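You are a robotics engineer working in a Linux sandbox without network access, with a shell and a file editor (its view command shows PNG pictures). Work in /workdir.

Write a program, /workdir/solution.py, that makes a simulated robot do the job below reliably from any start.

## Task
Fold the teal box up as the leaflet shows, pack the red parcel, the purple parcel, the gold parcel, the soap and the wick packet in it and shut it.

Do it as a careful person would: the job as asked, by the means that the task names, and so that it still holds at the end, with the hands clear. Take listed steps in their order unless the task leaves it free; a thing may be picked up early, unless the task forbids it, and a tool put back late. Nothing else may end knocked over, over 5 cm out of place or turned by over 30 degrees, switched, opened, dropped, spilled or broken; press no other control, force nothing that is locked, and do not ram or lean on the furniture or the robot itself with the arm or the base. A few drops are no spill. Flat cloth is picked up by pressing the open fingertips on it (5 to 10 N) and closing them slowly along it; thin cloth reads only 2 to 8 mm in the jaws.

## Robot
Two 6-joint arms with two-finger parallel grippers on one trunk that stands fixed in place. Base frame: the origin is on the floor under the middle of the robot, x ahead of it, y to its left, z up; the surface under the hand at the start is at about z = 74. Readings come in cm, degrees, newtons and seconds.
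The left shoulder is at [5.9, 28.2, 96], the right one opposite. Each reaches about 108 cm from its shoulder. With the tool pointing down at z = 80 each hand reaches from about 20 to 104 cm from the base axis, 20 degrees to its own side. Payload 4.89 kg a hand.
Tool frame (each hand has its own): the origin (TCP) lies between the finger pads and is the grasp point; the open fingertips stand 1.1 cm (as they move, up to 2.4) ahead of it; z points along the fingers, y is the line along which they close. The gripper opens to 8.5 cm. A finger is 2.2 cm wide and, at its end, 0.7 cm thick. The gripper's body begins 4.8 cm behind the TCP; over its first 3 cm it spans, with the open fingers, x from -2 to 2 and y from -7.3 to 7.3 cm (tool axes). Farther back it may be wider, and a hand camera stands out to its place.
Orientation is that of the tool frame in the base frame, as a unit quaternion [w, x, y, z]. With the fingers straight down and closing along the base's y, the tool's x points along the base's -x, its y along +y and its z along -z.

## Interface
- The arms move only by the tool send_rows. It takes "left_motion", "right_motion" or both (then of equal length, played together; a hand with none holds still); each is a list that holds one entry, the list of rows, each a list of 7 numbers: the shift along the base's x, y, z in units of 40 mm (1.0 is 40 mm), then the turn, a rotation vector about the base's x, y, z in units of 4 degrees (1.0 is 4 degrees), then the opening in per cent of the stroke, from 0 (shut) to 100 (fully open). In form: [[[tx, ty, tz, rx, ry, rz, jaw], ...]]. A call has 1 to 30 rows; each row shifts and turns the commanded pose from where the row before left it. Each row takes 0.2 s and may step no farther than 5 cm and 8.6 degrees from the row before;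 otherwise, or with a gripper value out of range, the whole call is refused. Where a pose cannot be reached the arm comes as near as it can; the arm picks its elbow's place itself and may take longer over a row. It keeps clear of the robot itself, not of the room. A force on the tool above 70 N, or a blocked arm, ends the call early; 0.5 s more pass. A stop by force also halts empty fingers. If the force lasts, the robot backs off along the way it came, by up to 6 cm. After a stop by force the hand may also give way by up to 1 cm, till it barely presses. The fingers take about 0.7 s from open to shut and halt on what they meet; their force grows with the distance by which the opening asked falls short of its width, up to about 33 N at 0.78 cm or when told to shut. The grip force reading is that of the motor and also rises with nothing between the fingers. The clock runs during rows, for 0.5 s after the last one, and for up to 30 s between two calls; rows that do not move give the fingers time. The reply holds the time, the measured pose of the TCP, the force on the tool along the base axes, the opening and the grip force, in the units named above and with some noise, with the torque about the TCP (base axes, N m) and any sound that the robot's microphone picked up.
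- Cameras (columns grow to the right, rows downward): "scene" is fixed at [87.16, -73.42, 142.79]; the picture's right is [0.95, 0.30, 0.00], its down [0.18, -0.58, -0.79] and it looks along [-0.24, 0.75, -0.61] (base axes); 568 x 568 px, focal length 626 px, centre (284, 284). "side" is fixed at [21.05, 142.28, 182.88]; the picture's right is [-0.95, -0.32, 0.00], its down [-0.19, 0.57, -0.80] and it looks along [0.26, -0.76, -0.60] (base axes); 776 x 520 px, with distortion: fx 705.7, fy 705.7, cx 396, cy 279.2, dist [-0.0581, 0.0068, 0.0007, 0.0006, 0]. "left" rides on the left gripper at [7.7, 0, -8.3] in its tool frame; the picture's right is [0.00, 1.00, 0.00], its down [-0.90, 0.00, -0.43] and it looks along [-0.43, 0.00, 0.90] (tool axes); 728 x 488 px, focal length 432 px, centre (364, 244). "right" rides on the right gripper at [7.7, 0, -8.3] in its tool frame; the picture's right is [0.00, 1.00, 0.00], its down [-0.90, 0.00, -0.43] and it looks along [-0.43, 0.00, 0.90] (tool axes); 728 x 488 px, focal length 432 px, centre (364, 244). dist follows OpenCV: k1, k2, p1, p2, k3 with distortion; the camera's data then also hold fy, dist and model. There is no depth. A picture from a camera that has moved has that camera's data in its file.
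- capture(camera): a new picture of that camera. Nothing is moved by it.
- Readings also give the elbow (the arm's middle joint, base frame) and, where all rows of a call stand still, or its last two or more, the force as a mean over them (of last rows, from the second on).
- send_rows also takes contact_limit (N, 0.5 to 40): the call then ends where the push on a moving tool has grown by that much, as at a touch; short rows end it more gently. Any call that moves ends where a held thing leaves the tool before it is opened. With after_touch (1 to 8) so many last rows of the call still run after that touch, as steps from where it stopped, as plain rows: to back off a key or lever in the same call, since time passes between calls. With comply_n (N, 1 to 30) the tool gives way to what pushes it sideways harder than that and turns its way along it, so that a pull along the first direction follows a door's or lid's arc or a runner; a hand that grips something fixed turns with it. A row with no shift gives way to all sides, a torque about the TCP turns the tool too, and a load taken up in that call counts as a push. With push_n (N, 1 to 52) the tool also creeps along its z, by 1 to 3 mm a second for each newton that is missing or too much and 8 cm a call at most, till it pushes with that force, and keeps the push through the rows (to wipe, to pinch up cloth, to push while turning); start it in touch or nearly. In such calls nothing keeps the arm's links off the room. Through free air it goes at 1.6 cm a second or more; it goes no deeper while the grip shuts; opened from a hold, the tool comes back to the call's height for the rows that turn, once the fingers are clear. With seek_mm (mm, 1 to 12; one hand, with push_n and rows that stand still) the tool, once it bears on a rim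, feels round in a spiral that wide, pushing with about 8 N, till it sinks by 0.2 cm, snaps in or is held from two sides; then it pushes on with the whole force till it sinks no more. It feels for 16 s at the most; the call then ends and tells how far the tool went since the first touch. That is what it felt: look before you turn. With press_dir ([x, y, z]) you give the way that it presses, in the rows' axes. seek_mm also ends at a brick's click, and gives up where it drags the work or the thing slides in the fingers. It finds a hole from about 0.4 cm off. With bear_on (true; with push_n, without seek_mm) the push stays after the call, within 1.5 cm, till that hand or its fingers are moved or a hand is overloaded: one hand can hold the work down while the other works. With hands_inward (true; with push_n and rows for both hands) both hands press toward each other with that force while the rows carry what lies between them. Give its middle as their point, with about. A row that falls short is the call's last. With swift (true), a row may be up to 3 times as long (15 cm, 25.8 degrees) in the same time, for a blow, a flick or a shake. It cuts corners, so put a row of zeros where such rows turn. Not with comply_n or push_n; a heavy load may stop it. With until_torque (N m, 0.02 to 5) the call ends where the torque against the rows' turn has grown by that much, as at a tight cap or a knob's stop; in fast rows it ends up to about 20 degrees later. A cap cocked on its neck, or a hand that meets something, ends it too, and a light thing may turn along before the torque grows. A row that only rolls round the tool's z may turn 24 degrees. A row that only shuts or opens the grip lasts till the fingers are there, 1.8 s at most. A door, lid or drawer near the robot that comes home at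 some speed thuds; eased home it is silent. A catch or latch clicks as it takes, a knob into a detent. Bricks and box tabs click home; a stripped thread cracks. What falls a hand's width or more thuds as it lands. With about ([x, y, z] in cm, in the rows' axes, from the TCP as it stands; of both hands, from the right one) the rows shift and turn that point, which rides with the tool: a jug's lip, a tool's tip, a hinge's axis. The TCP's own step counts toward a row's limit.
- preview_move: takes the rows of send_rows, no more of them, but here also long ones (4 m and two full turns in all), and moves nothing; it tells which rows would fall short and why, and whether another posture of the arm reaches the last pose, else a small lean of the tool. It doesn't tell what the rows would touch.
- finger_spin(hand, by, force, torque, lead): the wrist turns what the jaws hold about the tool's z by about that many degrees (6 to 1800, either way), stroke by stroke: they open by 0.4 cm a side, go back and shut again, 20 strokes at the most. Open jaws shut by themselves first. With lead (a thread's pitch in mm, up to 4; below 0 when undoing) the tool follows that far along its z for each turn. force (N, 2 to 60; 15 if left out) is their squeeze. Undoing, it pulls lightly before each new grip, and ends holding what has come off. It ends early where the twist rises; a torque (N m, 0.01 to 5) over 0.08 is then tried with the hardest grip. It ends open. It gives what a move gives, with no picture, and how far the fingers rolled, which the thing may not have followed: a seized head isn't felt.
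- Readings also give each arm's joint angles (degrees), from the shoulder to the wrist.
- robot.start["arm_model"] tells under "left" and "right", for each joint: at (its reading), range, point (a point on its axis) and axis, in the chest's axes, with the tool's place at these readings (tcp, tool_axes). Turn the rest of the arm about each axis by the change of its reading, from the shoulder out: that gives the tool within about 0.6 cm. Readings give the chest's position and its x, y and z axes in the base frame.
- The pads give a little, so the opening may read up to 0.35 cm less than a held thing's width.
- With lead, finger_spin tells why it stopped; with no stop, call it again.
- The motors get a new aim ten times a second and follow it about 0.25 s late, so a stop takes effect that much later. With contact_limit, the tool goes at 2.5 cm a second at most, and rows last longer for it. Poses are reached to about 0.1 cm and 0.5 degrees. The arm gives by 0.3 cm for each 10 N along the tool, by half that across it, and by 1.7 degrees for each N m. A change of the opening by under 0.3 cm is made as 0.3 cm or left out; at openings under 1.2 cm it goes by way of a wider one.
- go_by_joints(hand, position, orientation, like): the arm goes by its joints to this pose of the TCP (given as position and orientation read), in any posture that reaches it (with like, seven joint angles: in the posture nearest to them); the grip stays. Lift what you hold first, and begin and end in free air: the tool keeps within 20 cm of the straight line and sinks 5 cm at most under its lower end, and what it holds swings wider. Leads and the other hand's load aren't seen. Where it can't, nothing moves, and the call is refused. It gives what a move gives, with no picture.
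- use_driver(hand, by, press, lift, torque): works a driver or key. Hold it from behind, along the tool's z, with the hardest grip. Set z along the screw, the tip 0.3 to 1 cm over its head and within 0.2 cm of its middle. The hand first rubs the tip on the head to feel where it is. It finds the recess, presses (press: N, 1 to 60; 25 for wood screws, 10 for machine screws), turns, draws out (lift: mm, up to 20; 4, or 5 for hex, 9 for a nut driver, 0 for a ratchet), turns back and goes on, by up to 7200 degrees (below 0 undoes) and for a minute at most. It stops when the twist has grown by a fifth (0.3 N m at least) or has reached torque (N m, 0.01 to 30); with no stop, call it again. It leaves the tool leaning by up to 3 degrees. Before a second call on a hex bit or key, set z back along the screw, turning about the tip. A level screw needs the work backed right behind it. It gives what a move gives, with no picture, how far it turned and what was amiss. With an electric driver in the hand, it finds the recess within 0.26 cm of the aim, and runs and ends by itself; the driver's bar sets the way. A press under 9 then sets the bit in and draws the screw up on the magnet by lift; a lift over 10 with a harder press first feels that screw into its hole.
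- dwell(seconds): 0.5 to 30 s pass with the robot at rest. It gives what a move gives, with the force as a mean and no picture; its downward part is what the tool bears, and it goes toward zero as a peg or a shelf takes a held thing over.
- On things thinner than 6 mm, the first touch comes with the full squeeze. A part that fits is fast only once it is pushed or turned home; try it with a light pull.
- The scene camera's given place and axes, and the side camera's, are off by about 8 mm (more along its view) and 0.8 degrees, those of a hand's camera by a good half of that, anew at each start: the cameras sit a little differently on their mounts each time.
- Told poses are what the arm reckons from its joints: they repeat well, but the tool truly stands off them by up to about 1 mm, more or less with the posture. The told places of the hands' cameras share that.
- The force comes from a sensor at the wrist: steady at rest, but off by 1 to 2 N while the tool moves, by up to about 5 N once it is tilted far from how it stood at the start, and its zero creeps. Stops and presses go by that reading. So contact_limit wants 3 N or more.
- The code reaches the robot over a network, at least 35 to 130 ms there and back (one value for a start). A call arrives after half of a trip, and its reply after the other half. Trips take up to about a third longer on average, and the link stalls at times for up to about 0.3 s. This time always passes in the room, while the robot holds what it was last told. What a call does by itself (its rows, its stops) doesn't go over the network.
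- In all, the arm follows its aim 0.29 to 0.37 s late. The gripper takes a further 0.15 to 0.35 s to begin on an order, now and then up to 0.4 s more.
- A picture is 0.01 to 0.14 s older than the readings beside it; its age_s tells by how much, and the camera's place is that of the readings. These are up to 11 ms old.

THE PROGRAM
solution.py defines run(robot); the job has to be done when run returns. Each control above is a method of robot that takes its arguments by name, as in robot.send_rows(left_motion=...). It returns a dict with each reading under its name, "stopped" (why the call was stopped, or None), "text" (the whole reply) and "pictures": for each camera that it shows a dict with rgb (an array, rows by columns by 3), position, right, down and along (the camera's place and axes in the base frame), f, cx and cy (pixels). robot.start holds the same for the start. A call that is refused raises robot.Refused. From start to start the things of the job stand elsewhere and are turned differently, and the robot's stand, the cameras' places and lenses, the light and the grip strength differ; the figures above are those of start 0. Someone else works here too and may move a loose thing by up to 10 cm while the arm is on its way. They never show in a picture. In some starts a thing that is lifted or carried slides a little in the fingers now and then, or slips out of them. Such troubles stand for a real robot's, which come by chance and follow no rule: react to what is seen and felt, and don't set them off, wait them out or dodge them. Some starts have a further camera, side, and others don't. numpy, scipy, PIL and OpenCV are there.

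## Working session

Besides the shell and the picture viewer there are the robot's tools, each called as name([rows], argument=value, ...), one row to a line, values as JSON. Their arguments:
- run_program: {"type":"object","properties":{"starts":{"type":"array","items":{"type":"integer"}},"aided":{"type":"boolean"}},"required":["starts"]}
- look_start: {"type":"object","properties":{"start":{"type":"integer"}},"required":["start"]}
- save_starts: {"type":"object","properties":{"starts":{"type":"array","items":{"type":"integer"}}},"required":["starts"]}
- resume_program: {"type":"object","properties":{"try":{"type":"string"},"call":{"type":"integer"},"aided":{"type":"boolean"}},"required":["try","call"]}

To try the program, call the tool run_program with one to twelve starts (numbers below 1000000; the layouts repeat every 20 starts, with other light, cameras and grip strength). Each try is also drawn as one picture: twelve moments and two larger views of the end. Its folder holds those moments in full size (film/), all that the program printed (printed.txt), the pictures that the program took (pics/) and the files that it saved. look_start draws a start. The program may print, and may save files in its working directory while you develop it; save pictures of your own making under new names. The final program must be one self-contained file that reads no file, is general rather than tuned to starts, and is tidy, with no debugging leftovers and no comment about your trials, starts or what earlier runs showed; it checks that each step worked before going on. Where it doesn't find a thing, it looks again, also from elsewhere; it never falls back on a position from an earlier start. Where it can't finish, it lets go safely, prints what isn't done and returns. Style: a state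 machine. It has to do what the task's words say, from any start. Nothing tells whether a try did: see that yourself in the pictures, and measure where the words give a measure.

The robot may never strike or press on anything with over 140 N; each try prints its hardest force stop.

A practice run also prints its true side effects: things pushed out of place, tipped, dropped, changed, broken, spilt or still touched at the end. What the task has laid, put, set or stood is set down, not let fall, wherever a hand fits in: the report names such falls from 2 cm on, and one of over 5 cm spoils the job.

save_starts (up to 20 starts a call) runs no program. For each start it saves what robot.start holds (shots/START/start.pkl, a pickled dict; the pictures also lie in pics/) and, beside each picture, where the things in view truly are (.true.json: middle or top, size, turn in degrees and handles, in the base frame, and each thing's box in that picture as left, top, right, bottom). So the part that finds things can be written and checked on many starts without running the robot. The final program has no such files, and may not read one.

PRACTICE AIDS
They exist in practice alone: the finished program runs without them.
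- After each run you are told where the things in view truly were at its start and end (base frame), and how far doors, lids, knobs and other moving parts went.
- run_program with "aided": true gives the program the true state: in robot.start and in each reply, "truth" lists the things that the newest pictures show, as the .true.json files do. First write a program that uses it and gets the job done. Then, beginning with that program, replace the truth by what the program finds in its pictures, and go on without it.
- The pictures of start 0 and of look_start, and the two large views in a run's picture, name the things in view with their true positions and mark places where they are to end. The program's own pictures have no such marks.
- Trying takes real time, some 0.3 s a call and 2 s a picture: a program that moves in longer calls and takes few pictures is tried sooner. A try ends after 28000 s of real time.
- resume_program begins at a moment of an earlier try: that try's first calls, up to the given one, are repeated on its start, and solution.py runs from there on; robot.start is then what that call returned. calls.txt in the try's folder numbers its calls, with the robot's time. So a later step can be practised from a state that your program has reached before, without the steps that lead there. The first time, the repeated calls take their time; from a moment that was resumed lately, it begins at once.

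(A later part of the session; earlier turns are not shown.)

```bash
cd /workdir && awk 'length>120 {print FILENAME": "FNR}' src/*.py; wc -l src/*.py; cat build.sh; cat fakeall.sh; ls; ls tmp | head -100
```

```text
src/d_items.py: 114
  241 src/a_base.py
   65 src/b_blank.py
  230 src/c_vision.py
  133 src/d_items.py
   58 src/e_room.py
   69 src/f_paths.py
  235 src/g_hands.py
  473 src/h_job.py
   16 src/z_run.py
 1520 total
#!/bin/bash
# build.sh            -> final solution
# build.sh dev [opts] -> with practice logging; extra python from tmp/opts.py
cd /workdir
cat src/[a-z]_*.py > solution.py
if [ "$1" = dev ]; then cat dev.py tmp/opts.py >> solution.py; fi
python3 -m py_compile solution.py && wc -l solution.py
cd /workdir; (python3 fake.py 0 1 2 3 4 5 6 7 8 9 > tmp/f1.txt 2>&1 & python3 fake.py 10 11 12 13 14 15 16 17 18 19 > tmp/f2.txt 2>&1; wait); cat tmp/f1.txt tmp/f2.txt
__pycache__
build.sh
dev.py
fake.py
fakeall.sh
kin.py
lib0.py
lib1.py
mk.sh
pics
runs
shots
snap.sh
solution.py
src
start0
tmp
tools.py
vlib.py
a.png
b.png
b1.png
b2.png
b3.png
b4.png
cal.py
cal38.pkl
cases.pkl
cl.py
cl2.py
cl3.py
col.py
crops.py
dbg.py
dev_survey.py
edge.py
exp.py
exp0.py
exp1.py
exp2.py
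exp3.py
exp4.py
f1.txt
f2.txt
inject.py
it.py
it2.py
lab.py
lay.py
lie.py
masks.py
opts.py
orth.py
ov.py
reach.py
reg.py
reg_build.py
room.py
s.png
s1.png
sc0.png
sc1.png
scale.py
show1.py
src_v1
src_v2
src_v3
src_v4
sv.py
t1.py
t2.py
top.py
w1.py
w2.py
wb.py
wk.py
x.py
x1.py
x2.py
```

```bash
cd /workdir && cat src/a_base.py src/b_blank.py src/c_vision.py
```

```text
"""Fold the teal mailer box, pack five things in it and shut it.

Lengths are in cm, angles in degrees, forces in N.  Moves are written in the
box frame: its origin is on the table under the middle of the box floor, u runs
along the front wall away from the robot, v runs toward the lid and z is up.
"""
import collections
import contextlib
import math
import re

import cv2
import numpy as np
from scipy.optimize import least_squares
from scipy.spatial.transform import Rotation

LEFT, RIGHT = HANDS = ('left', 'right')
X, Y, Z = np.eye(3)
TABLE = 74.0
TRIES = 4


class Trouble(Exception):
    """A step did not do what it should."""


class OutOfReach(Trouble):
    """An arm fell short of a pose."""


# --------------------------------------------------------------------- geometry

def vec(*parts):
    return np.array(parts, float)


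def unit(v):
    return np.asarray(v, float) / np.linalg.norm(v)


def cos_sin(angle):
    return math.cos(math.radians(angle)), math.sin(math.radians(angle))


def rot(axis, angle):
    return Rotation.from_rotvec(unit(axis) * math.radians(angle)).as_matrix()


def wrap(angle, period=360):
    return (angle + period / 2) % period - period / 2


def down(yaw=0, tilt=0, toward=0):
    """Tool pointing down, rolled by yaw, its tip then swung toward a bearing."""
    bearing = vec(*cos_sin(toward), 0)
    return rot(np.cross(bearing, Z), tilt) @ rot(Z, yaw) @ np.diag([-1., 1., -1.])


class Frame:
    """An upright frame, given by its origin and yaw in the base frame."""

    def __init__(self, origin, yaw):
        self.origin, self.yaw, self.axes = np.array(origin, float), yaw, rot(Z, yaw)

    def to_base(self, points):
        return self.origin + np.asarray(points, float) @ self.axes.T

    def from_base(self, points):
        return (np.asarray(points, float) - self.origin) @ self.axes


# ------------------------------------------------------------------ the gripper

STROKE = 8.5
TIP = vec(0, 0, 2.36)
SHUT_FINGERS = np.array([[x, y * half, z] for x in (-1.1, 1.1) for y in (-1, 1)
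                         for half, z in ((0.7, 2.36), (1.5, 1.46))])


def tip_length(opening):
    """How far the fingertips stand ahead of the TCP."""
    return float(np.interp(opening, [0, 2, 4, 6, 8.5], [2.36, 2.33, 2.15, 1.85, 1.15]))


def fingertip(opening, side):
    """Corners of one open fingertip in the tool frame."""
    return np.array([[x, side * (opening / 2 + y), tip_length(opening)]
                     for x in (-1.1, 1.1) for y in (0, 0.7)])


def at(point, turn, offset=TIP, opening=0):
    """Waypoint that puts the tool point `offset` on `point`."""
    return np.asarray(point, float) - turn @ offset, turn, opening


def touching(point, normal, turn, gap=0):
    """Waypoint that rests the shut fingers on a plane, centred on `point`."""
    depth = np.max(-((SHUT_FINGERS - TIP) @ turn.T) @ normal)
    return at(point + normal * (depth + gap), turn)


def shifted(waypoint, shift):
    return (waypoint[0] + np.asarray(shift, float), *waypoint[1:])


def between(start, waypoints, step, swing):
    """The waypoints, with as many others put in as keep each shift and turn within step and swing."""
    (position, turn, _), path = start, []
    for goal, goal_turn, opening in waypoints:
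        shift, twist = goal - position, Rotation.from_matrix(goal_turn @ turn.T).as_rotvec()
        count = math.ceil(max(1, np.linalg.norm(shift) / step, np.degrees(np.linalg.norm(twist)) / swing))
        path += [(position + shift * share, Rotation.from_rotvec(twist * share).as_matrix() @ turn, opening)
                 for share in np.arange(1, count + 1) / count]
        position, turn = goal, goal_turn
    return path


# --------------------------------------------------------------------- the arms

SHOULDERS = {LEFT: vec(6, 42, 96), RIGHT: vec(6, -42, 96)}
WRIST, REACH = 26, 90


def overreach(hand, tips, turn):
    """By how much the wrist would lie beyond the arm's easy reach (base frame)."""
    return np.linalg.norm(tips - WRIST * turn[:, 2] - SHOULDERS[hand], axis=-1) - REACH


def cramp(hand, tips, turn):
    """By how much the forearm's end would come nearer to the shoulder than the elbow can fold (base frame)."""
    x, y, z = (tips - WRIST * turn[:, 2] - SHOULDERS[hand]).T
    bearing = np.arctan2(y, x) + np.sign(SHOULDERS[hand][1]) * np.arcsin(13.4 / np.hypot(x, y).clip(13.4))
    cos, sin = np.cos(bearing), np.sin(bearing)
    pitch = np.arctan2(turn[0, 2] * cos + turn[1, 2] * sin, -turn[2, 2])
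    return 20 - np.hypot(x * cos + y * sin - 10 * np.cos(pitch), z - 10 * np.sin(pitch))


class Arms:
    """Turns waypoints (position, turn, opening) in the box frame into rows."""

    GIVE = 0.034

    def __init__(self, robot):
        self.robot, self.reading = robot, robot.start
        self.frame = Frame((0, 0, 0), 0)
        self.aims, self.openings, self.clicks = {}, {}, 0
        for hand in HANDS:
            self.settle(hand)
            width = min(STROKE, self.reading[hand + '_grip_width'])
            self.openings[hand] = width if width > 0.3 else 0

    def measured(self, hand):
        w, x, y, z = self.reading[hand + '_orientation']
        return (np.array(self.reading[hand + '_position'], float),
                Rotation.from_quat([x, y, z, w]).as_matrix())

    def settle(self, hand):
        """Take the measured pose as the one that the next rows start from."""
        self.aims[hand] = self.measured(hand)

    def position(self, hand):
        return self.frame.from_base(self.measured(hand)[0])

    def tip(self, hand):
        position, turn = self.measured(hand)
        return self.frame.from_base(position + turn @ TIP)

    def grips(self, hand):
        return self.openings[hand] > 3 and self.reading[hand + '_grip_force'] > 1

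    def aim(self, hand, shift=(0, 0, 0)):
        position, turn = self.aims[hand]
        return self.frame.from_base(position) + shift, self.frame.axes.T @ turn, self.openings[hand]

    def force(self, hand):
        force = self.reading.get(hand + '_mean force') or self.reading[hand + '_force']
        return self.frame.axes.T @ np.array(force, float)

    def leaning(self, hand, waypoint, pivot=TIP):
        """The waypoint, leant about a tool point toward or away from the shoulder as far as the arm needs."""
        position, turn, opening = waypoint
        point = position + turn @ pivot
        axis = np.cross(point - self.frame.from_base(SHOULDERS[hand]), Z)
        for strain, lean in ((overreach, 1), (cramp, -1)):
            for _ in range(40):
                if strain(hand, self.frame.to_base(position + turn @ TIP), self.frame.axes @ turn) < 0:
                    break
                position, turn, _ = at(point, rot(axis, lean) @ turn, pivot)
        return position, turn, opening

    def poses(self, hand, path, step, swing):
        path = [self.leaning(hand, waypoint) for waypoint in between(self.aim(hand), path, step, swing)]
        return between(self.aim(hand), path, 4.9, 8.5)

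    def rows(self, hand, poses):
        rows = []
        for position, turn, opening in poses:
            position, turn = self.frame.to_base(position), self.frame.axes @ turn
            last_position, last_turn = self.aims[hand]
            twist = Rotation.from_matrix(turn @ last_turn.T).as_rotvec(degrees=True)
            jaw = np.clip(100 * opening / STROKE, 0, 100)
            rows.append([float(value) for value in (*(position - last_position) / 4, *twist / 4, jaw)])
            self.aims[hand], self.openings[hand] = (position, turn), opening
        return rows

    def go(self, paths, step=4.5, swing=8.0, wait=0.0, carrying=False, **options):
        """Play the paths {hand: waypoints} together; tell whether a touch or a slip ended them."""
        poses = {hand: self.poses(hand, path, step, swing) for hand, path in paths.items()}
        count = max(map(len, poses.values())) + round(wait / 0.2)
        poses = {hand: path + path[-1:] * (count - len(path)) for hand, path in poses.items()}
        done = 0
        while done < count:
            motions = {hand + '_motion': [self.rows(hand, path[done:done + 30])] for hand, path in poses.items()}
            self.reading = self.robot.send_rows(**motions, **options)
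            stop, text = self.reading['stopped'], self.reading['text']
            self.clicks += sum(line.count('click') for line in text.split('\n') if line.startswith('heard'))
            if stop or 'out of reach' in text or 'push_n' in options:
                for hand in paths:
                    self.settle(hand)
            if not stop:
                if 'out of reach' in text:
                    raise OutOfReach('a pose is out of reach')
                done += 30
            elif 'held thing' in stop and not carrying:
                row = re.search(r'row (\d+)', stop)
                done += max(1, int(row.group(1)) - 1) if row else 30
            elif 'held thing' in stop or 'as was asked' in stop:
                return True
            else:
                raise Trouble(stop)
        return False

    def move(self, hand, *waypoints, **options):
        return self.go({hand: waypoints}, **options)

    def travel(self, paths, **options):
        """Move through free air and come to rest."""
        stopped = self.go(paths, wait=0.4, **options)
        for hand in paths:
            self.settle(hand)
        return stopped


# -------------------------------------------------------------------- the blank

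CARD = 0.28
SIDES = {'far': 1, 'near': -1}


class Panel:
    """A stiff part of the blank, as it lies flat: it leaves its hinge along `out`."""

    def __init__(self, parent, out, hinge, outline):
        self.parent, self.outline = parent, np.array(outline, float)
        self.out = vec(*out, 0)
        self.hinge = self.out * hinge + Z * CARD / 2
        self.length = max(self.outline @ out) - hinge

    def point(self, along, radius):
        """A point of the outer face: its u or v along the hinge, and its distance from the hinge."""
        return self.hinge * (1, 1, 0) + self.out * radius + np.abs(np.cross(self.out, Z)) * along


def both_halves(half):
    return half + [(-u, v) for u, v in reversed(half)]


def blank_panels():
    panels = {
        'floor': Panel(None, (0, 1), 0, both_halves([(12.2, -10.15), (12.2, 10.16)])),
        'front': Panel('floor', (0, -1), 10.15, both_halves([(12.3, -10.15), (12.3, -15.05)])),
        'top': Panel('front', (0, -1), 15.05, both_halves([(11.9, -15.05), (11.9, -15.76)])),
        'inner': Panel('top', (0, -1), 15.76, both_halves(
            [(11.9, -15.76), (11.6, -20.47), (8.5, -20.47), (8.3, -20.82), (5.3, -20.82), (5.1, -20.47)])),
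        'back': Panel('floor', (0, 1), 10.16, both_halves([(12.15, 10.16), (12.15, 15.04)])),
        'lid': Panel('back', (0, 1), 15.04, both_halves([(11.84, 15.04), (11.84, 34.3)])),
        'flap': Panel('lid', (0, 1), 34.3, both_halves([(11.3, 34.3), (10.2, 38.42)])),
    }
    for name, sign in SIDES.items():
        def half(*outline):
            return [(sign * u, v) for u, v in outline]
        side = name + ' side'
        panels[side] = Panel('floor', (sign, 0), 12.2,
                             half((12.2, -9.75), (17.05, -9.75), (17.05, 9.75), (12.2, 9.75)))
        panels[name + ' front ear'] = Panel(side, (0, -1), 9.75, half(
            (12.45, -9.75), (16.9, -9.75), (16.9, -14.1), (15.85, -15.85), (12.45, -15.85)))
        panels[name + ' back ear'] = Panel(side, (0, 1), 9.75, half(
            (12.45, 9.75), (16.9, 9.75), (16.9, 13.7), (15.9, 15.45), (12.45, 15.45)))
        panels[name + ' wing'] = Panel('lid', (sign, 0), 11.84, half(
            (11.84, 15.7), (13.0, 15.95), (14.0, 16.9), (15.0, 18.3), (15.9, 20.2), (15.9, 32.05), (11.84, 33.65)))
    return panels


PANELS = blank_panels()


def panel_poses(folds):
    """Turn and shift of each panel for the fold angles {panel: angle}."""
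    poses = {None: (np.eye(3), np.zeros(3))}
    for name, panel in PANELS.items():
        turn, shift = poses[panel.parent]
        if folds.get(name):
            fold = rot(np.cross(panel.out, Z), folds[name])
            turn, shift = turn @ fold, shift + turn @ (panel.hinge - fold @ panel.hinge)
        poses[name] = turn, shift
    return poses


# ----------------------------------------------------------------------- seeing

def is_teal(rgb):
    red, green, blue = cv2.split(rgb)
    return (red < 0.7 * green) & (blue > 0.8 * green) & (blue < 1.22 * green) & (green - red > 12)


def warm_tones(rgb):
    """Yellow to white pixels, how pale each is, and how pale the wood is."""
    red, green, blue = cv2.split(rgb)
    warm = (green > 0.5 * red) & (green < 1.05 * red) & (blue < 0.95 * green) & (red > 35)
    paleness = blue / (red + 1)
    return warm, paleness, max(0.62, np.median(paleness[warm]) if warm.any() else 0)


def is_wood(rgb):
    """Warm pixels of the usual paleness, or paler where the picture is burnt out, and lighter than the grippers."""
    warm, paleness, wood = warm_tones(rgb)
    red = rgb[..., 0]
    palest = wood + (1 - wood) * np.where(red > 248, 0.75, 0.5)
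    light = red > 0.36 * np.percentile(red[warm], 80) if warm.any() else False
    return warm & light & (paleness > 0.65 * wood) & (paleness < palest)


class Picture:
    """A picture and its camera; `mount` is the shift and turn by which the camera's told place is off."""

    def __init__(self, data, mount):
        self.rgb = cv2.GaussianBlur(np.asarray(data['rgb'], np.float32), (0, 0), 0.8)
        self.position = np.array(data['position'], float)
        self.axes = np.array([data['right'], data['down'], data['along']], float)
        self.focal, self.centre, self.mount = data['f'], vec(data['cx'], data['cy']) - 0.5, mount
        self.size = self.rgb.shape[:2]
        self.teal, self.wood = is_teal(self.rgb), is_wood(self.rgb)
        self.votes = np.where(self.teal, 1, np.where(self.wood, -1, -0.2)).astype(np.float32)

    def pose(self):
        turn = Rotation.from_rotvec(self.mount[3:], degrees=True).as_matrix()
        return self.position + self.mount[:3] @ self.axes, turn.T @ self.axes

    def project(self, points):
        position, axes = self.pose()
        local = (points - position) @ axes.T
        return self.centre + self.focal * local[..., :2] / np.maximum(local[..., 2:], 1)

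    def on_level(self, pixels, height):
        """Where the rays through the pixels reach that height."""
        position, axes = self.pose()
        flat = (np.asarray(pixels, float) - self.centre) / self.focal
        rays = flat @ axes[:2] + axes[2]
        return position + rays * (height - position[2]) / np.minimum(rays[..., 2:], -0.05)

    def shows(self, pixels, margin):
        return np.all((pixels >= margin) & (pixels < vec(*self.size[::-1]) - margin), axis=-1)


def opened(mask, size):
    """The mask without its specks and threads."""
    return cv2.morphologyEx(np.uint8(mask), cv2.MORPH_OPEN, np.ones((size, size), np.uint8))


def sample(image, pixels):
    """The image's values at a table of pixels; zero outside it."""
    pixels = np.asarray(pixels, np.float32)
    return cv2.remap(np.asarray(image, np.float32), pixels[..., 0], pixels[..., 1], cv2.INTER_LINEAR)


def rim_points(spacing=0.5):
    """Pairs of points, low and high, along the rims of all panels: panel, place, and the way the rim runs."""
    points = []
    for name, panel in PANELS.items():
        for start, end in zip(panel.outline, np.roll(panel.outline, -1, axis=0)):
            count = int(np.linalg.norm(end - start) / spacing)
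            points += [(name, [*(start + (end - start) * (k + 0.5) / count), height], [*unit(end - start), 0])
                       for k in range(count) for height in (0, CARD)]
    return map(np.array, zip(*points))


def is_cut(name, place):
    """Whether a rim point lies on a cut edge, which is brown, rather than on a crease."""
    return all(cv2.pointPolygonTest(np.float32(panel.outline), tuple(place[:2]), True) < -0.02
               for other, panel in PANELS.items() if other != name)


def face_points(spacing=2.3):
    """Points spread evenly over all panels: panel and place."""
    points = [(name, (u, v, CARD)) for name, panel in PANELS.items()
              for u in np.arange(-7, 8) * spacing for v in np.arange(-20, 39, spacing)
              if cv2.pointPolygonTest(np.float32(panel.outline), (u, v), False) > 0]
    return map(np.array, zip(*points))


RIM_PANELS, RIM_PLACES, RIM_WAYS = rim_points()
RIM_CUT = np.array(list(map(is_cut, RIM_PANELS, RIM_PLACES)))
RIM_TWINS = np.arange(len(RIM_PANELS)) ^ 1
FACE_PANELS, FACE_PLACES = face_points()


class Box:
    """Where the box stands and how far its panels are folded."""

    def __init__(self, x, y):
        self.values = {'x': x, 'y': y, 'yaw': 0.0, **dict.fromkeys(PANELS, 0.0)}

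    def frame(self):
        return Frame((self.values['x'], self.values['y'], TABLE), self.values['yaw'])

    def folded(self, names, points):
        """Box-frame places of points that are given on the flat blank."""
        folded = np.zeros_like(points)
        for name, (turn, shift) in panel_poses(self.values).items():
            folded[names == name] = points[names == name] @ turn.T + shift
        return folded

    def surface(self):
        """Box-frame points all over the box."""
        return np.vstack([self.folded(RIM_PANELS, RIM_PLACES)[::6], self.folded(FACE_PANELS, FACE_PLACES)])

    def corners(self, heights=(0, CARD / 2, CARD)):
        """Base-frame corners of every panel, layer by layer."""
        frame, poses = self.frame(), panel_poses(self.values)
        return [frame.to_base(np.insert(panel.outline, 2, height, axis=1) @ poses[name][0].T + poses[name][1])
                for name, panel in PANELS.items() for height in heights]

    def silhouette(self, picture):
        mask = np.zeros(picture.size, np.uint8)
        for corners in self.corners():
            cv2.fillPoly(mask, [np.int32(np.round(picture.project(corners) * 8))], 1, shift=3)
        return cv2.morphologyEx(mask, cv2.MORPH_CLOSE, np.ones((3, 3), np.uint8))

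    def search(self, pictures, span, swing):
        """Shift and turn the box, by up to span and swing, to where it covers the most teal."""
        faces = self.folded(FACE_PANELS, FACE_PLACES)
        for span, step, swing, turn in ((span, 2, swing, 6), (3, 0.6, 6, 1.5)):
            steps = np.arange(-span, span + 0.1, step)
            origins = self.frame().origin + np.array([(x, y, 0) for x in steps for y in steps])
            options = []
            for yaw in self.values['yaw'] + np.arange(-swing, swing + 0.1, turn):
                points = origins[:, None] + faces @ rot(Z, yaw).T
                scores = sum(sample(picture.votes, picture.project(points)).sum(axis=1) for picture in pictures)
                options.append((scores.max(), *origins[scores.argmax()][:2], yaw))
            self.values.update(zip(('x', 'y', 'yaw'), max(options)[1:]))

    def scan(self, pictures, name):
        """Set one fold to the angle at which the box covers the most teal; if in doubt, leave it."""
        def score(angle):
            self.values[name] = angle
            cover = sum(np.sum(self.silhouette(picture) * picture.votes) for picture in pictures)
            return cover - 6 * abs(angle - expected)

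        expected = self.values[name]
        self.values[name] = max([expected, *range(0, 121, 5)], key=score)

    def ear_angle(self, picture, name):
        """How far an ear is turned in, from the line that its cut edge draws across the teal; 0 if there is none."""
        start, end = PANELS[name].outline[1:3]
        edge = np.insert(np.linspace(start, end, 16)[4:], 2, CARD / 2, axis=1)

        def contrast(angle):
            turn, shift = panel_poses({**self.values, name: angle})[name]
            lines = (edge + Z * vec(-0.4, 0, 0.4)[:, None, None]) @ turn.T + shift
            before, on, after = sample(picture.teal, picture.project(self.frame().to_base(lines))).mean(axis=1)
            return min(before, after) - on

        angles = np.arange(50, 126)
        contrasts = np.array(list(map(contrast, angles)))
        return angles[contrasts > 0.8 * contrasts.max()].mean() if contrasts.max() > 0.35 else 0

    def outline_matches(self, picture, reach):
        """Rim points on the silhouette, their normals, the teal edges along these, and how many are in view."""
        frame = self.frame()
        places = frame.to_base(self.folded(RIM_PANELS, RIM_PLACES))
        pixels = picture.project(places)
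        ways = picture.project(frame.to_base(self.folded(RIM_PANELS, RIM_PLACES + 0.1 * RIM_WAYS))) - pixels
        normals = ways[:, ::-1] * (1, -1) / (np.linalg.norm(ways, axis=1, keepdims=True) + 1e-9)

        def along(image, offsets):
            return sample(image, pixels[:, None] + normals[:, None] * offsets[..., None])

        silhouette = self.silhouette(picture)
        normals *= np.where(np.diff(along(silhouette, vec(-3, 3))) > 0, -1, 1)
        cover = along(silhouette, vec(-6, -3, 2.5, 5, 8))
        outermost = np.sum((pixels - pixels[RIM_TWINS]) * normals, axis=1) >= 0
        averted = np.sum((places - places[RIM_TWINS]) * (picture.position - places), axis=1) < 0
        teal_rim = np.where(RIM_CUT & averted, RIM_TWINS, RIM_TWINS ^ 1)
        pixels = pixels[teal_rim]
        hidden = along(picture.teal | picture.wood, vec(-6, -4)).max(axis=1) < 0.5
        in_view = (np.all(cover[:, :2] > 0.9, axis=1) & np.all(cover[:, 2:] < 0.1, axis=1)
                   & outermost & ~hidden & picture.shows(pixels, 8))

        offsets = np.arange(-reach - 4, reach + 5.0)
        runs = np.lib.stride_tricks.sliding_window_view(along(picture.teal, offsets) > 0.5, 8, axis=1)
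        ends = np.where(runs[..., :4].all(axis=2) & ~runs[..., 4:].any(axis=2), offsets[3:-4] + 0.5, np.inf)
        nearest = ends[np.arange(len(ends)), np.abs(ends).argmin(axis=1)]
        found = in_view & np.isfinite(nearest)
        nearest = np.where(found, nearest, 0)

        colours = along(picture.rgb, nearest[:, None] + np.arange(-4, 5.0))
        contrast = colours[:, :1] - colours[:, -1:]
        inside = np.sum((colours - colours[:, -1:]) * contrast, axis=2) / (np.sum(contrast ** 2, axis=2) + 1e-6)
        edges = pixels + normals * (nearest + np.clip(inside, 0, 1).sum(axis=1) - 4.5)[:, None]
        return teal_rim[found], normals[found], edges[found], in_view.sum()

    def fit(self, pictures, folds=(), mounts=()):
        """Move box, folds and mounts till the outline lies on the teal edges; give the share of it that does."""
        def misses(state):
            self.values.update(zip(names, state))
            for mount, part in zip(mounts, state[len(names):].reshape(-1, 6)):
                mount[:] = part
            places = self.frame().to_base(self.folded(RIM_PANELS, RIM_PLACES))
            return np.concatenate([np.sum((picture.project(places[found]) - edges) * normals, axis=1)
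                                   for picture, (found, normals, edges, _) in zip(pictures, matches)])

        folds = [name for name in PANELS if name in folds or abs(self.values[name]) > 5]
        names = ['x', 'y', 'yaw', *folds]
        state = np.concatenate([[self.values[name] for name in names], *mounts])
        expected = np.concatenate([state[:len(names)], np.zeros(6 * len(mounts))])
        stiffness = 1 / vec(0.6, 0.6, 1.5, *[5] * len(folds), *[0.5] * 6 * len(mounts)) ** 2
        for reach in (24, 14, 8, 5, 4):
            matches = [self.outline_matches(picture, reach) for picture in pictures]
            for _ in range(3):
                miss = misses(state)
                slopes = np.array([misses(state + nudge) - miss for nudge in 0.01 * np.eye(len(state))]) / 0.01
                weighted = slopes * 0.2 / (1 + (4 * miss / reach) ** 2) ** 2
                state = state - np.linalg.solve(weighted @ slopes.T + np.diag(stiffness),
                                                weighted @ miss + stiffness * (state - expected))
            miss = misses(state)
        return np.sum(np.abs(miss) < 2.5) / max(60, sum(match[3] for match in matches))
```

```bash
cd /workdir && cat src/d_items.py src/e_room.py src/f_paths.py
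```

```text
# -------------------------------------------------------------------- the items

def is_red(rgb):
    red, green, blue = cv2.split(rgb)
    return (red - green > 0.25 * red + 12) & (np.abs(blue - green - 3) < 0.33 * (red - green))


def is_red_patch(rgb):
    return opened(is_red(rgb), 5)


def is_purple_patch(rgb):
    red, green, blue = cv2.split(rgb)
    return opened((red - green > 0.12 * red + 8) & (blue - green > 0.6 * (red - green)), 3)


def is_yellow(rgb):
    warm, paleness, wood = warm_tones(rgb)
    return warm & (paleness < wood * np.where(rgb[..., 0] > 248, 0.72, 0.58))


def without_cast(rgb):
    """The picture, tinted so that the table has the colour of pale wood."""
    wood = rgb[is_wood(rgb)]
    return rgb * np.float32((1.11, 1, 0.79) / np.median(wood / wood[:, 1:2], axis=0)) if len(wood) > 2000 else rgb


def is_label(rgb):
    """Thin red strokes, faint on a white ground or strong on a shaded one, that are no part of a red patch."""
    even = without_cast(rgb)
    ground = cv2.morphologyEx(even, cv2.MORPH_CLOSE, np.ones((11, 11), np.uint8)) + 1
    red, green, blue = cv2.split(1 - even / ground)
    paleness = ground.min(axis=2) / ground.max(axis=2)
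    reddish = (red > 0.3 * green) & (green - red > 0.025) & (np.abs(blue - green) < 0.03 + 0.2 * green)
    faint = reddish & (green > 0.08) & (paleness > 0.78) & (ground[..., 1] > 70)
    strong = is_red(even) & (green > 0.25) & (paleness > 0.55)
    patches = cv2.dilate(opened(is_red(rgb), 11), np.ones((61, 61), np.uint8)) > 0
    return (faint | strong) & ~patches


BEARINGS = np.array([cos_sin(angle) for angle in range(0, 360, 10)])
CORNERS = np.array([(x, y, z) for z in (-1, 1) for x in (-1, 1) for y in (-1, 1)])
ROUNDING = 0.4
LENGTH, WIDTH, HEIGHT = range(3)
Sighting = collections.namedtuple('Sighting', 'misfit place yaw picture outline')


def extent(points):
    """How far a flat shape stretches toward each bearing."""
    return (points @ BEARINGS.T).max(axis=0)


class Item:
    """A thing to pack.

    The fingers take it across its length or width, and hold it without crushing it if they shut
    by `squeeze` beyond that.  `shown` is the block that its colour fills, from its top down.
    """

    def __init__(self, name, size, colour, slot, across, squeeze, shown=None):
        self.name, self.size, self.colour, self.shown = name, vec(*size), colour, vec(*shown or size)
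        self.slot, self.across, self.squeeze = vec(*slot, CARD), across, squeeze
        self.grip = size[across] - squeeze
        self.place, self.yaw, self.laid = None, 0, False

    def sightings(self, picture, level=0):
        """Blobs of the item's colour, each taken for the item lying flat that far above the table."""
        top, (camera, _) = TABLE + level + self.size[2], picture.pose()
        corners = (CORNERS * (self.shown / 2 - ROUNDING))[:4, :2]
        shrink = (camera[2] - top) / (camera[2] - top + self.shown[2])

        def misses(pose, seen):
            x, y, yaw, swell = pose
            upper = (x, y) + corners @ rot(Z, yaw)[:2, :2].T
            lower = camera[:2] + (upper - camera[:2]) * shrink
            return extent(np.vstack([upper, lower])) + ROUNDING + swell - seen

        gap = int(0.8 * picture.focal / (camera[2] - top)) | 1
        mask = cv2.morphologyEx(np.uint8(self.colour(picture.rgb)), cv2.MORPH_CLOSE,
                                cv2.getStructuringElement(cv2.MORPH_ELLIPSE, (gap, gap)))
        found = []
        for contour in cv2.findContours(mask, cv2.RETR_EXTERNAL, cv2.CHAIN_APPROX_SIMPLE)[0]:
            outline = cv2.convexHull(contour)[:, 0]
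            hull = np.float32(picture.on_level(outline, top)[:, :2])
            middle, sides, angle = cv2.minAreaRect(hull)
            if picture.shows(outline, 2).all() and 0.35 < np.prod(sides) / np.prod(self.shown[:2]) < 2.5:
                best = min((least_squares(misses, vec(*middle, angle + turn, 0), args=(extent(hull),), loss='soft_l1',
                                          f_scale=0.1) for turn in (0, 90)), key=lambda fit: fit.cost)
                x, y, yaw, swell = best.x
                misfit = np.abs(best.fun).mean() + 0.3 * max(0, abs(swell) - 0.2)
                found.append(Sighting(misfit, vec(x, y, TABLE + level), yaw, picture, outline))
        return found

    def lie(self, sightings):
        """The item's middle and axes, however it has come to lie, from its outlines seen from several places.

        Foil mirrors what is round it, so an outline may be that of the whole block or just of its upper face.
        """
        corners = CORNERS * np.maximum(0, self.shown / 2 - ROUNDING)

        def misses(pose):
            turn, gaps = Rotation.from_rotvec(pose[3:]).as_matrix(), []
            upright = np.abs(turn[2]).argmax()
            for *_, picture, outline in sightings:
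                pixels = picture.project(pose[:3] + corners @ turn.T)
                scale = math.dist(picture.position, pose[:3]) / picture.focal
                face, block = ((extent(shape) - extent(outline)) * scale + ROUNDING
                               for shape in (pixels[CORNERS[:, upright] * turn[2, upright] > 0], pixels))
                gaps.extend(np.maximum(0, face) + np.minimum(0, block) + 0.1 * block)
            return gaps

        turns = Rotation.from_euler('ZYX', [(self.yaw, pitch, roll) for pitch in (-40, 0, 40) for roll in (-30, 30, 90)],
                                    degrees=True).as_rotvec()
        best = min((least_squares(misses, [*self.place + Z * 3, *turn], loss='soft_l1', f_scale=0.1)
                    for turn in turns), key=lambda fit: fit.cost)
        axes = Rotation.from_rotvec(best.x[3:]).as_matrix()
        axes *= np.sign(axes[2, HEIGHT])
        return best.x[:3] - axes[:, HEIGHT] * (self.size[2] - self.shown[2]) / 2, axes

    def footprint(self):
        return Frame(self.place, self.yaw).to_base(
            np.array([(-1, -1, 0), (1, -1, 0), (1, 1, 0), (-1, 1, 0)]) * self.size / 2)


def packing_list():
    parcel, packet = (9.8, 4.8, 3.4), (6.5, 4.0, 3.0)
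    return [Item('red parcel', parcel, is_red_patch, (7, -2.15), WIDTH, 0.2),
            Item('purple parcel', parcel, is_purple_patch, (0, -2.15), WIDTH, 0.2),
            Item('gold parcel', parcel, is_yellow, (-7, -2.15), WIDTH, 0.2),
            Item('soap', packet, is_yellow, (4.5, 5.85), LENGTH, 0.3),
            Item('wick packet', packet, is_label, (-4.5, 5.85), LENGTH, 0.3, shown=(6.15, 3.65, 0))]


# ------------------------------------------------------------ room on the table

class Room:
    """A plan of the table: where it is, and what stands on it besides the things of the job."""

    CORNER, CELL, SHAPE = vec(10, -110), 0.5, (440, 260)

    def __init__(self, pictures, box, items):
        rows, columns = np.indices(self.SHAPE)
        points = np.dstack([*(self.CORNER[:, None, None] + self.CELL * np.array([columns, rows])),
                            np.full(self.SHAPE, TABLE)])
        wood = np.any([sample(picture.wood, picture.project(points)) > 0.9 for picture in pictures], axis=0)
        own = self.drawn(box.corners() + [item.footprint() for item in items])
        free = wood | (self.distances(own) < 1.6)
        _, parts = cv2.connectedComponents(opened(free, 7))
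        column, row = np.int32(self.cells(box.frame().origin))
        bare = opened(wood & (parts == parts[row, column]), 3)
        table = cv2.fillConvexPoly(np.zeros(self.SHAPE, np.uint8), cv2.convexHull(cv2.findNonZero(bare)), 1)
        self.inland = self.distances(table == 0)
        beyond = points[..., 0] > box.values['x'] + 10
        self.fixtures = opened(((self.inland > 4) | beyond) & ~free, 3) > 0

    def cells(self, points):
        return (points[..., :2] - self.CORNER) / self.CELL

    def drawn(self, outlines):
        mask = np.zeros(self.SHAPE, np.uint8)
        for outline in outlines:
            cv2.fillPoly(mask, [np.int32(np.round(self.cells(outline)))], 1)
        return mask > 0

    def distances(self, mask):
        return cv2.distanceTransform(np.uint8(~mask), cv2.DIST_L2, 5) * self.CELL

    def best_shift(self, box, items, stages, least_gain):
        """The shift of the box (base frame) that best gives the stages, the first above all, their reach and room."""
        frame, steps = box.frame(), np.arange(-12, 12.1, 1)
        shifts = np.array([(x, y, 0) for x in steps for y in steps])
        clearance = self.distances(self.fixtures | self.drawn([item.footprint() for item in items]))

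        def least(plan, points, share=1.0):
            return sample(plan, self.cells(frame.to_base(points) + share * shifts[:, None])).min(axis=1)

        cost = 0.1 * np.linalg.norm(shifts, axis=1) + least_gain * shifts.any(axis=1)
        for share in (0.25, 0.5, 0.75, 1.0):
            cost += 2 * np.maximum(0, 1.5 - least(clearance, box.surface(), share))
        for stage, weight in zip(stages, (1, 0.3)):
            for hand, spot, turn in stage['reach']:
                pose = hand, frame.to_base(spot) + shifts, frame.axes @ turn
                cost += weight * (np.maximum(0, overreach(*pose)) + 0.5 * np.maximum(0, cramp(*pose) + 3))
            for lines, plan in ((stage['room'], clearance), (stage['late room'], self.distances(self.fixtures))):
                for start, end in lines:
                    lack = np.maximum(0, 3 - least(plan, np.linspace((*start, 0), (*end, 0), 12)))
                    cost += weight * 0.7 * (lack + lack ** 3)
            cost += weight * np.maximum(0, 4 - least(self.inland, np.array([(*spot, 0) for spot in stage['support']])))
        return shifts[cost.argmin()]


# ------------------------------------------------------ where the fingers touch

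FRONT_HINGE = -10.15
LID_LENGTH = 24.25
FRONT_LENGTH = 10.3
STRADDLE, STRADDLING, SHUTTING = 4.2, down(0, 25, -90), down(-90, 25, -90)


def on_panel(name, along, radius, folds, turn, gap=0):
    """Shut fingers on the outer face of a panel."""
    fold, shift = panel_poses(folds)[name]
    return touching(fold @ PANELS[name].point(along, radius) + shift, -fold[:, 2], turn, gap)


def edge_at(hinge, out, length, angle):
    """The lower corner of the free edge of a panel that is raised by that angle."""
    c, s = cos_sin(angle)
    return hinge + out * (length * c + CARD / 2 * s) + Z * (length * s + CARD / 2 * (1 - c))


def behind_edge(hinge, out, length, angle, turn, gap=0):
    """Shut, upright fingers with their side against a raised panel's edge."""
    edge = edge_at(hinge, out, length, angle)
    return at(edge + out * (1.1 + gap) - Z * min(1.4, edge[2] - 0.2), turn)


def on_ear(side, end, angle):
    """Shut fingers on the outer face of an ear; they rise as it folds, to keep its side wall upright."""
    c, s = cos_sin(angle)
    along, outward = vec(-side * s, end * c, 0), vec(side * c, end * s, 0)
    spot = vec(side * 12.25, end * 9.75, np.interp(angle, [15, 100], [0.9, 2.4])) + along * 4.2
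    return at(spot + outward * (1.1 * abs(c) + 1.4 * abs(s) + CARD / 2), down())


def on_inner_wall(u, slope, radius, turn, gap=0):
    """Shut fingers on the inner wall, which leaves the top of the upright front wall at that slope."""
    c, s = cos_sin(slope)
    hinge = vec(u, FRONT_HINGE + np.interp(slope, [-90, 0, 90], [0.7, 0.5, 0]),
                np.interp(slope, [-90, 0, 90], [5.04, 5.2, 5.5]))
    return touching(hinge + vec(0, c, s) * radius, vec(0, -s, c), turn, CARD / 2 + gap)


def lid_folds(back, lid, wing=0):
    return {'back': back, 'lid': lid, 'near wing': wing}


def on_lid(u, lid, gap=0):
    return on_panel('lid', u, 14, lid_folds(90, lid), SHUTTING, gap)


def straddle_turn(lid):
    """Tool turn that sets one open finger on the half-shut lid and the other beside its far edge."""
    fold, _ = panel_poses(lid_folds(90, lid))['lid']
    along, fingers = fold[:, 1], STRADDLING[:, 2]
    closing = 3.5 * X + 1.5 * fold[:, 2]
    closing = unit(closing - along * (closing @ fingers) / (along @ fingers))
    return np.column_stack([np.cross(closing, fingers), closing, fingers])


def straddling(back, lid, radius, u, turn, gap=0):
    """Open fingers astride the lid's far edge: one on its outer face, the other's inner side at u."""
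    fold, shift = panel_poses(lid_folds(back, lid))['lid']
    hinge, along, outward = fold @ PANELS['lid'].point(0, 0) + shift, fold[:, 1], -fold[:, 2]
    upper, outer = (fingertip(STRADDLE, side * np.sign(turn[0, 1])) @ turn.T for side in (-1, 1))
    position = (hinge + outward * (gap - (upper @ outward).min()) + X * (u - outer[:, 0].min())
                + along * (radius - (upper @ along).mean()))
    return position, turn, STRADDLE
```

```bash
cd /workdir && cat src/g_hands.py
```

```text
# ------------------------------------------------------------- what the hands do

CAMERA = vec(7.7, 0, -8.3)
DOWNWARD = [0, 0, -1]
GRIP_DEPTH = 1.7
OTHER = {LEFT: RIGHT, RIGHT: LEFT}


def raised(waypoint, surface, least=8.5):
    """The waypoint, with the fingertips lifted to the least height and clear of the surface points."""
    tip = waypoint[0] + waypoint[1] @ TIP
    aside = np.linalg.norm(surface[:, :2] - tip[:2], axis=1)
    height = max(least, tip[2], np.max(surface[:, 2] + 3.4 - 2 * np.maximum(0, aside - 9)))
    return shifted(waypoint, Z * (height - tip[2]))


class Hands:
    """The moves that the steps are made of."""

    def __init__(self, robot):
        self.robot, self.arms = robot, Arms(robot)
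        self.mounts = {hand: np.zeros(6) for hand in HANDS}
        self.box, self.items = Box(68, 0), packing_list()
        self.holding = dict.fromkeys(HANDS)

    def picture(self, hand):
        return Picture(self.robot.capture(camera=hand)['pictures'][hand], self.mounts[hand])

    def view(self, hand, camera, turn):
        """Waypoint with the camera at that place, or as near it as can see the same."""
        return self.arms.leaning(hand, at(camera, turn, CAMERA), CAMERA + Z * camera[2])

    def hover(self, hand, point, turn, distance, opening):
        return self.arms.leaning(hand, at(point, turn, Z * distance, opening), Z * distance)

    def route(self, hand, *goals, least=8.5):
        """Waypoints that rise, pass round the other hand and by the goals, and come down to the last one."""
        start, held = self.arms.aim(hand), self.holding[OTHER[hand]]
        middle, (_, turn, opening) = (start[0] + goals[0][0]) / 2, goals[0]
        if held is not None and start[0][0] * goals[0][0][0] < -25:
            middle[:2] = 0, held[1] + (17 if hand == LEFT else -14)
            goals = (middle, turn, opening), *goals
        elif start[1][:, 0] @ turn[:, 0] < -0.4:
            goals = (middle, down(), opening), *goals
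        surface = np.vstack([self.box.surface(), *(self.arms.frame.from_base(item.footprint()) + Z * item.size[2]
                                                   for item in self.items if item.place is not None)])
        return [raised(waypoint, surface, least) for waypoint in (start, *between(start, goals, 4, 7))] + [goals[-1]]

    def fly(self, goals):
        for hand in goals:
            self.release(hand)
        self.arms.travel({hand: self.route(hand, goal) for hand, goal in goals.items()})

    def land(self, hand, goal, guard=4.0):
        """Fly to the goal, feeling for anything in the way over the last part; give the force read in free air."""
        self.fly({hand: shifted(goal, Z * guard)})
        free = self.arms.force(hand)
        if self.arms.move(hand, goal, contact_limit=6):
            raise Trouble('the %s hand met something on its way down' % hand)
        return free

    def park(self, *hands):
        spots = {LEFT: vec(-6, 46, 26), RIGHT: vec(-6, -30, 20)}
        self.fly({hand: at(spots[hand], down()) for hand in hands})

    def press(self, hand, spot, turn, force, guard=4.0, **options):
        """Set the shut fingers on a spot and press straight down."""
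        free = self.land(hand, touching(spot, Z, turn, 0.5), guard)
        self.arms.move(hand, self.arms.aim(hand), wait=1.2, push_n=force, press_dir=DOWNWARD, **options)
        self.holding[hand] = spot
        return self.arms.force(hand) - free

    def hold(self, hand, spot, turn, force=30, guard=4.0):
        """Keep the box down on the table with one hand."""
        push = self.press(hand, spot, turn, force, guard, bear_on=True)
        self.arms.move(hand, self.arms.aim(hand, Arms.GIVE * push * (1, 1, 0)),
                       wait=0.8, push_n=force, press_dir=DOWNWARD, bear_on=True)
        if abs(self.arms.position(hand)[2] - touching(spot, Z, turn)[0][2]) > 0.6:
            raise Trouble('the %s hand does not rest on the box' % hand)

    def holds(self, hand, spot):
        return self.holding[hand] is not None and np.allclose(self.holding[hand], spot)

    def check_holds(self):
        for hand, spot in self.holding.items():
            if spot is not None and np.linalg.norm(self.arms.tip(hand) - spot) > 3:
                raise Trouble('the box has moved under the %s hand' % hand)

    def drag(self, hand, spot, turn, shift, force):
        """Slide a thing over the table under the fingertips, which creep over it by a fifth of the way."""
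        self.press(hand, spot, turn, force)
        self.arms.move(hand, self.arms.aim(hand, 1.2 * shift), step=0.5, push_n=force, press_dir=DOWNWARD)
        self.release(hand)

    def release(self, hand):
        if self.holding[hand] is not None:
            self.holding[hand] = None
            self.arms.travel({hand: [self.arms.aim(hand, Z * 3)]}, step=1.5)

    def pick_up_edge(self, hand, hinge, out, length, turn, along, rise, push):
        """Get a finger under the edge of a flat panel.

        One open finger pushes on the edge and lifts it by friction while the hand rolls, so that the
        other finger stays on the table and can slip under.  Gives that finger's turn, tool point and
        place on the hinge, and the panel's length as felt.
        """
        opening, bias, frame = 2.5, 4, self.arms.frame
        half = opening / 2 + 0.7
        roll = math.degrees(math.asin(rise / (2 * half)))
        if cramp(hand, frame.to_base(hinge + out * length), frame.axes @ rot(np.cross(along, Z), roll) @ turn) > -1:
            along = -along
        face, side = -1.1 * np.sign(turn[:, 0] @ out), np.sign(turn[:, 1] @ along)
        lifter, prop = (vec(face, sign * side * half, tip_length(opening)) for sign in (1, -1))
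        lifting = rot(np.cross(out, along), bias) @ turn

        def lifter_at(radius, height, share=0):
            return at(hinge + out * radius + along * half + Z * height,
                      rot(np.cross(along, Z), roll * share) @ lifting, lifter, opening)

        self.land(hand, lifter_at(length + 0.8, 0.7))
        if self.arms.move(hand, lifter_at(length + 0.8, -0.12), lifter_at(length - push, -0.12),
                          step=0.3, wait=0.4, contact_limit=35):
            raise Trouble('the %s hand is stuck at the edge of the card' % hand)
        felt = (self.arms.position(hand) + lifting @ lifter - hinge) @ out
        self.arms.move(hand, *(lifter_at(math.sqrt(felt ** 2 - (rise * share) ** 2) - push, rise * share, share)
                               for share in (0.25, 0.5, 0.75, 1)), step=0.3, wait=0.4)
        propping = rot(np.cross(along, Z), roll) @ rot(np.cross(out, along), -bias / 2) @ turn
        under = hinge + out * (math.sqrt(felt ** 2 - rise ** 2) - push) - along * half + Z * 0.05
        self.arms.move(hand, at(under, propping, prop, opening), step=0.3, swing=3, wait=0.4)
        return (propping, prop, opening), hinge - along * half, felt

    def fold_short(self, hand, name, spot, turn, along, top, wait, radius, rise):
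        """Raise a short panel from the table and bend it on to `top`, since it springs half way back."""
        panel, now = PANELS[name], self.box.values[name]
        hinge, out = panel.point(spot, 0), panel.out
        if now < 25:
            (propping, prop, opening), root, felt = self.pick_up_edge(
                hand, hinge, out, panel.length * cos_sin(now)[0], turn, along, rise, 0.4)
            felt /= cos_sin(now)[0]
            path = [at(edge_at(root, out, felt, angle) - Z * 0.9 - out * np.interp(angle, [30, 60], [0.4, 0]),
                       propping, prop, opening) for angle in (15, 20, 25, 30, 35, 40, 50)]
            now = 50
        else:
            now = min(now, 80)
            self.land(hand, behind_edge(hinge, out, panel.length, now, turn, 1.2))
            path = []
        path += [behind_edge(hinge, out, panel.length, angle, turn) for angle in range(30, 91, 10) if angle > now]
        path += [on_panel(name, spot, np.interp(angle, [90, 130], [panel.length - 1.2, radius]), {name: angle}, turn)
                 for angle in [*range(100, round(top), 10), top] if angle > 90]
        self.arms.move(hand, *path, step=0.7, wait=wait)
        back = [on_panel(name, spot, radius + 0.5, {name: angle}, turn) for angle in (140, 120, 100) if angle < top]
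        clear = behind_edge(hinge, out, panel.length, 70 if top > 120 else 35, turn)
        self.arms.travel({hand: [*back, clear, shifted(clear, Z * 4)]}, step=1.2)

    def raise_long(self, hand, hinge, out, length, now, turn, depth):
        """Raise the far edge of a long run of panels from where it is now to 50 degrees."""
        if now < 9:
            (turn, finger, opening), hinge, length = self.pick_up_edge(
                hand, hinge, out, length * cos_sin(now)[0], turn, X, 0.9, 0.3)
            length, first = length / cos_sin(now)[0], 0
        else:
            finger, opening, first = TIP - 1.1 * X * np.sign(turn[:, 0] @ out), 0, min(40, now - 4)
        path = []
        for angle in (4, 6, 8, 11, 14, 17, 20, 25, 30, 35, 40, 50):
            edge = edge_at(hinge, out, length - 0.1, angle) - out * np.interp(angle, [15, 30], [0.3, 0])
            lean = rot(np.cross(Z, out), 25 if first else np.interp(angle, [5, 17.5], [0, 25]))
            if angle >= first and edge[2] > depth + 0.2:
                path.append(at(edge, lean @ turn, finger - Z * depth, opening))
        if first:
            self.land(hand, shifted(path[0], out * 2.5))
        self.arms.move(hand, *path, step=0.8)

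    def fold_ear(self, hand, side, end, top):
        """Bend an ear in and on to `top`, since it springs back."""
        self.land(hand, on_ear(side, end, -55), guard=5)
        self.arms.move(hand, *(on_ear(side, end, angle) for angle in [*range(-40, top, 15), top]), step=1, wait=6.4)
        back = [on_ear(side, end, angle) for angle in (130, 110, 90, 70, 55)]
        self.arms.travel({hand: [*back, shifted(back[-1], Z * 4)]}, step=1.5)

    def take(self, hand, item, tips, turn, grip, guard):
        """Feel the way in till the fingertips stand on either side of the item, and close them."""
        in_box = np.all(np.abs(tips[:2]) < 12)
        gripping = at(tips, turn, Z * tip_length(grip), grip + (1.2 if in_box else 2))
        self.arms.travel({hand: [shifted(gripping, -guard * turn[:, 2])]})
        if self.arms.move(hand, gripping, contact_limit=4):
            raise Trouble('the fingers met something beside the %s' % item.name)
        item.laid = False
        self.arms.move(hand, (*gripping[:2], grip), wait=0.8)
        self.check_grip(hand, item)

    def check_grip(self, hand, item):
        if not self.arms.grips(hand):
            raise Trouble('the %s is not in the fingers' % item.name)

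    def set_down(self, hand, item, place, turn):
        """Carry the held item low to a place and lower it till it touches; tell whether it got all the way."""
        arms = self.arms
        start, held, opening = arms.aim(hand)
        rest, tip = place + Z * (item.size[2] - GRIP_DEPTH), Z * tip_length(opening)
        drawn_in = vec(min(start[0], 12), *start[1:]), held, opening
        item.place = None
        path = self.route(hand, drawn_in, at(rest + Z * 5.5, turn, tip, opening), least=4)
        item.place = arms.frame.to_base(start * (1, 1, 0))
        if not arms.travel({hand: path}, carrying=True):
            arms.move(hand, at(rest - Z * 0.5, turn, tip, opening), contact_limit=4, carrying=True)
        here = arms.position(hand) + turn @ tip
        overrun = 0 if arms.grips(hand) else min(0.5, 8 / math.dist(start, here))
        item.place = arms.frame.to_base((here + overrun * (start - here)) * (1, 1, 0))
        self.check_grip(hand, item)
        return here[2] < rest[2] + 0.7

    def lay_flat(self, hand, item, middle, axes, place):
        """Take an item as it lies and lay it flat; one that can only be held by top and bottom is tipped over."""
        across, face = np.argmin(np.abs(axes[2]) + (item.size > 7) + Z * 0.2), axes[:, HEIGHT]
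        grip, closing = item.size[across] - item.squeeze, axes[:, across] * np.sign(axes[1, across])
        sideways = unit(np.cross(face + Z, closing))
        turn = np.column_stack([sideways, closing, np.cross(sideways, closing)])
        self.fly({hand: self.hover(hand, middle, turn, 12, grip + 2)})
        self.take(hand, item, middle - Z * 0.3, turn, grip, guard=7)
        tipping = across == HEIGHT
        righted = rot(np.cross(face, Z), math.degrees(math.acos(face[2])) - 40 * tipping) @ turn
        lifted = self.arms.aim(hand, Z * 6)
        self.arms.travel({hand: [lifted, (lifted[0], righted, grip)]})
        self.check_grip(hand, item)
        if not self.set_down(hand, item, place + Z * (1.2 if tipping else 0.3), righted):
            raise Trouble('the %s does not come down flat' % item.name)
        self.open_fingers(hand)

    def open_fingers(self, hand):
        """Let go of what rests on something, and draw back clear of it."""
        position, turn, opening = self.arms.aim(hand)
        self.arms.move(hand, (position, turn, min(STROKE, opening + 1.0)), wait=0.6)
        self.arms.travel({hand: [self.arms.aim(hand, -5 * turn[:, 2])]})
```

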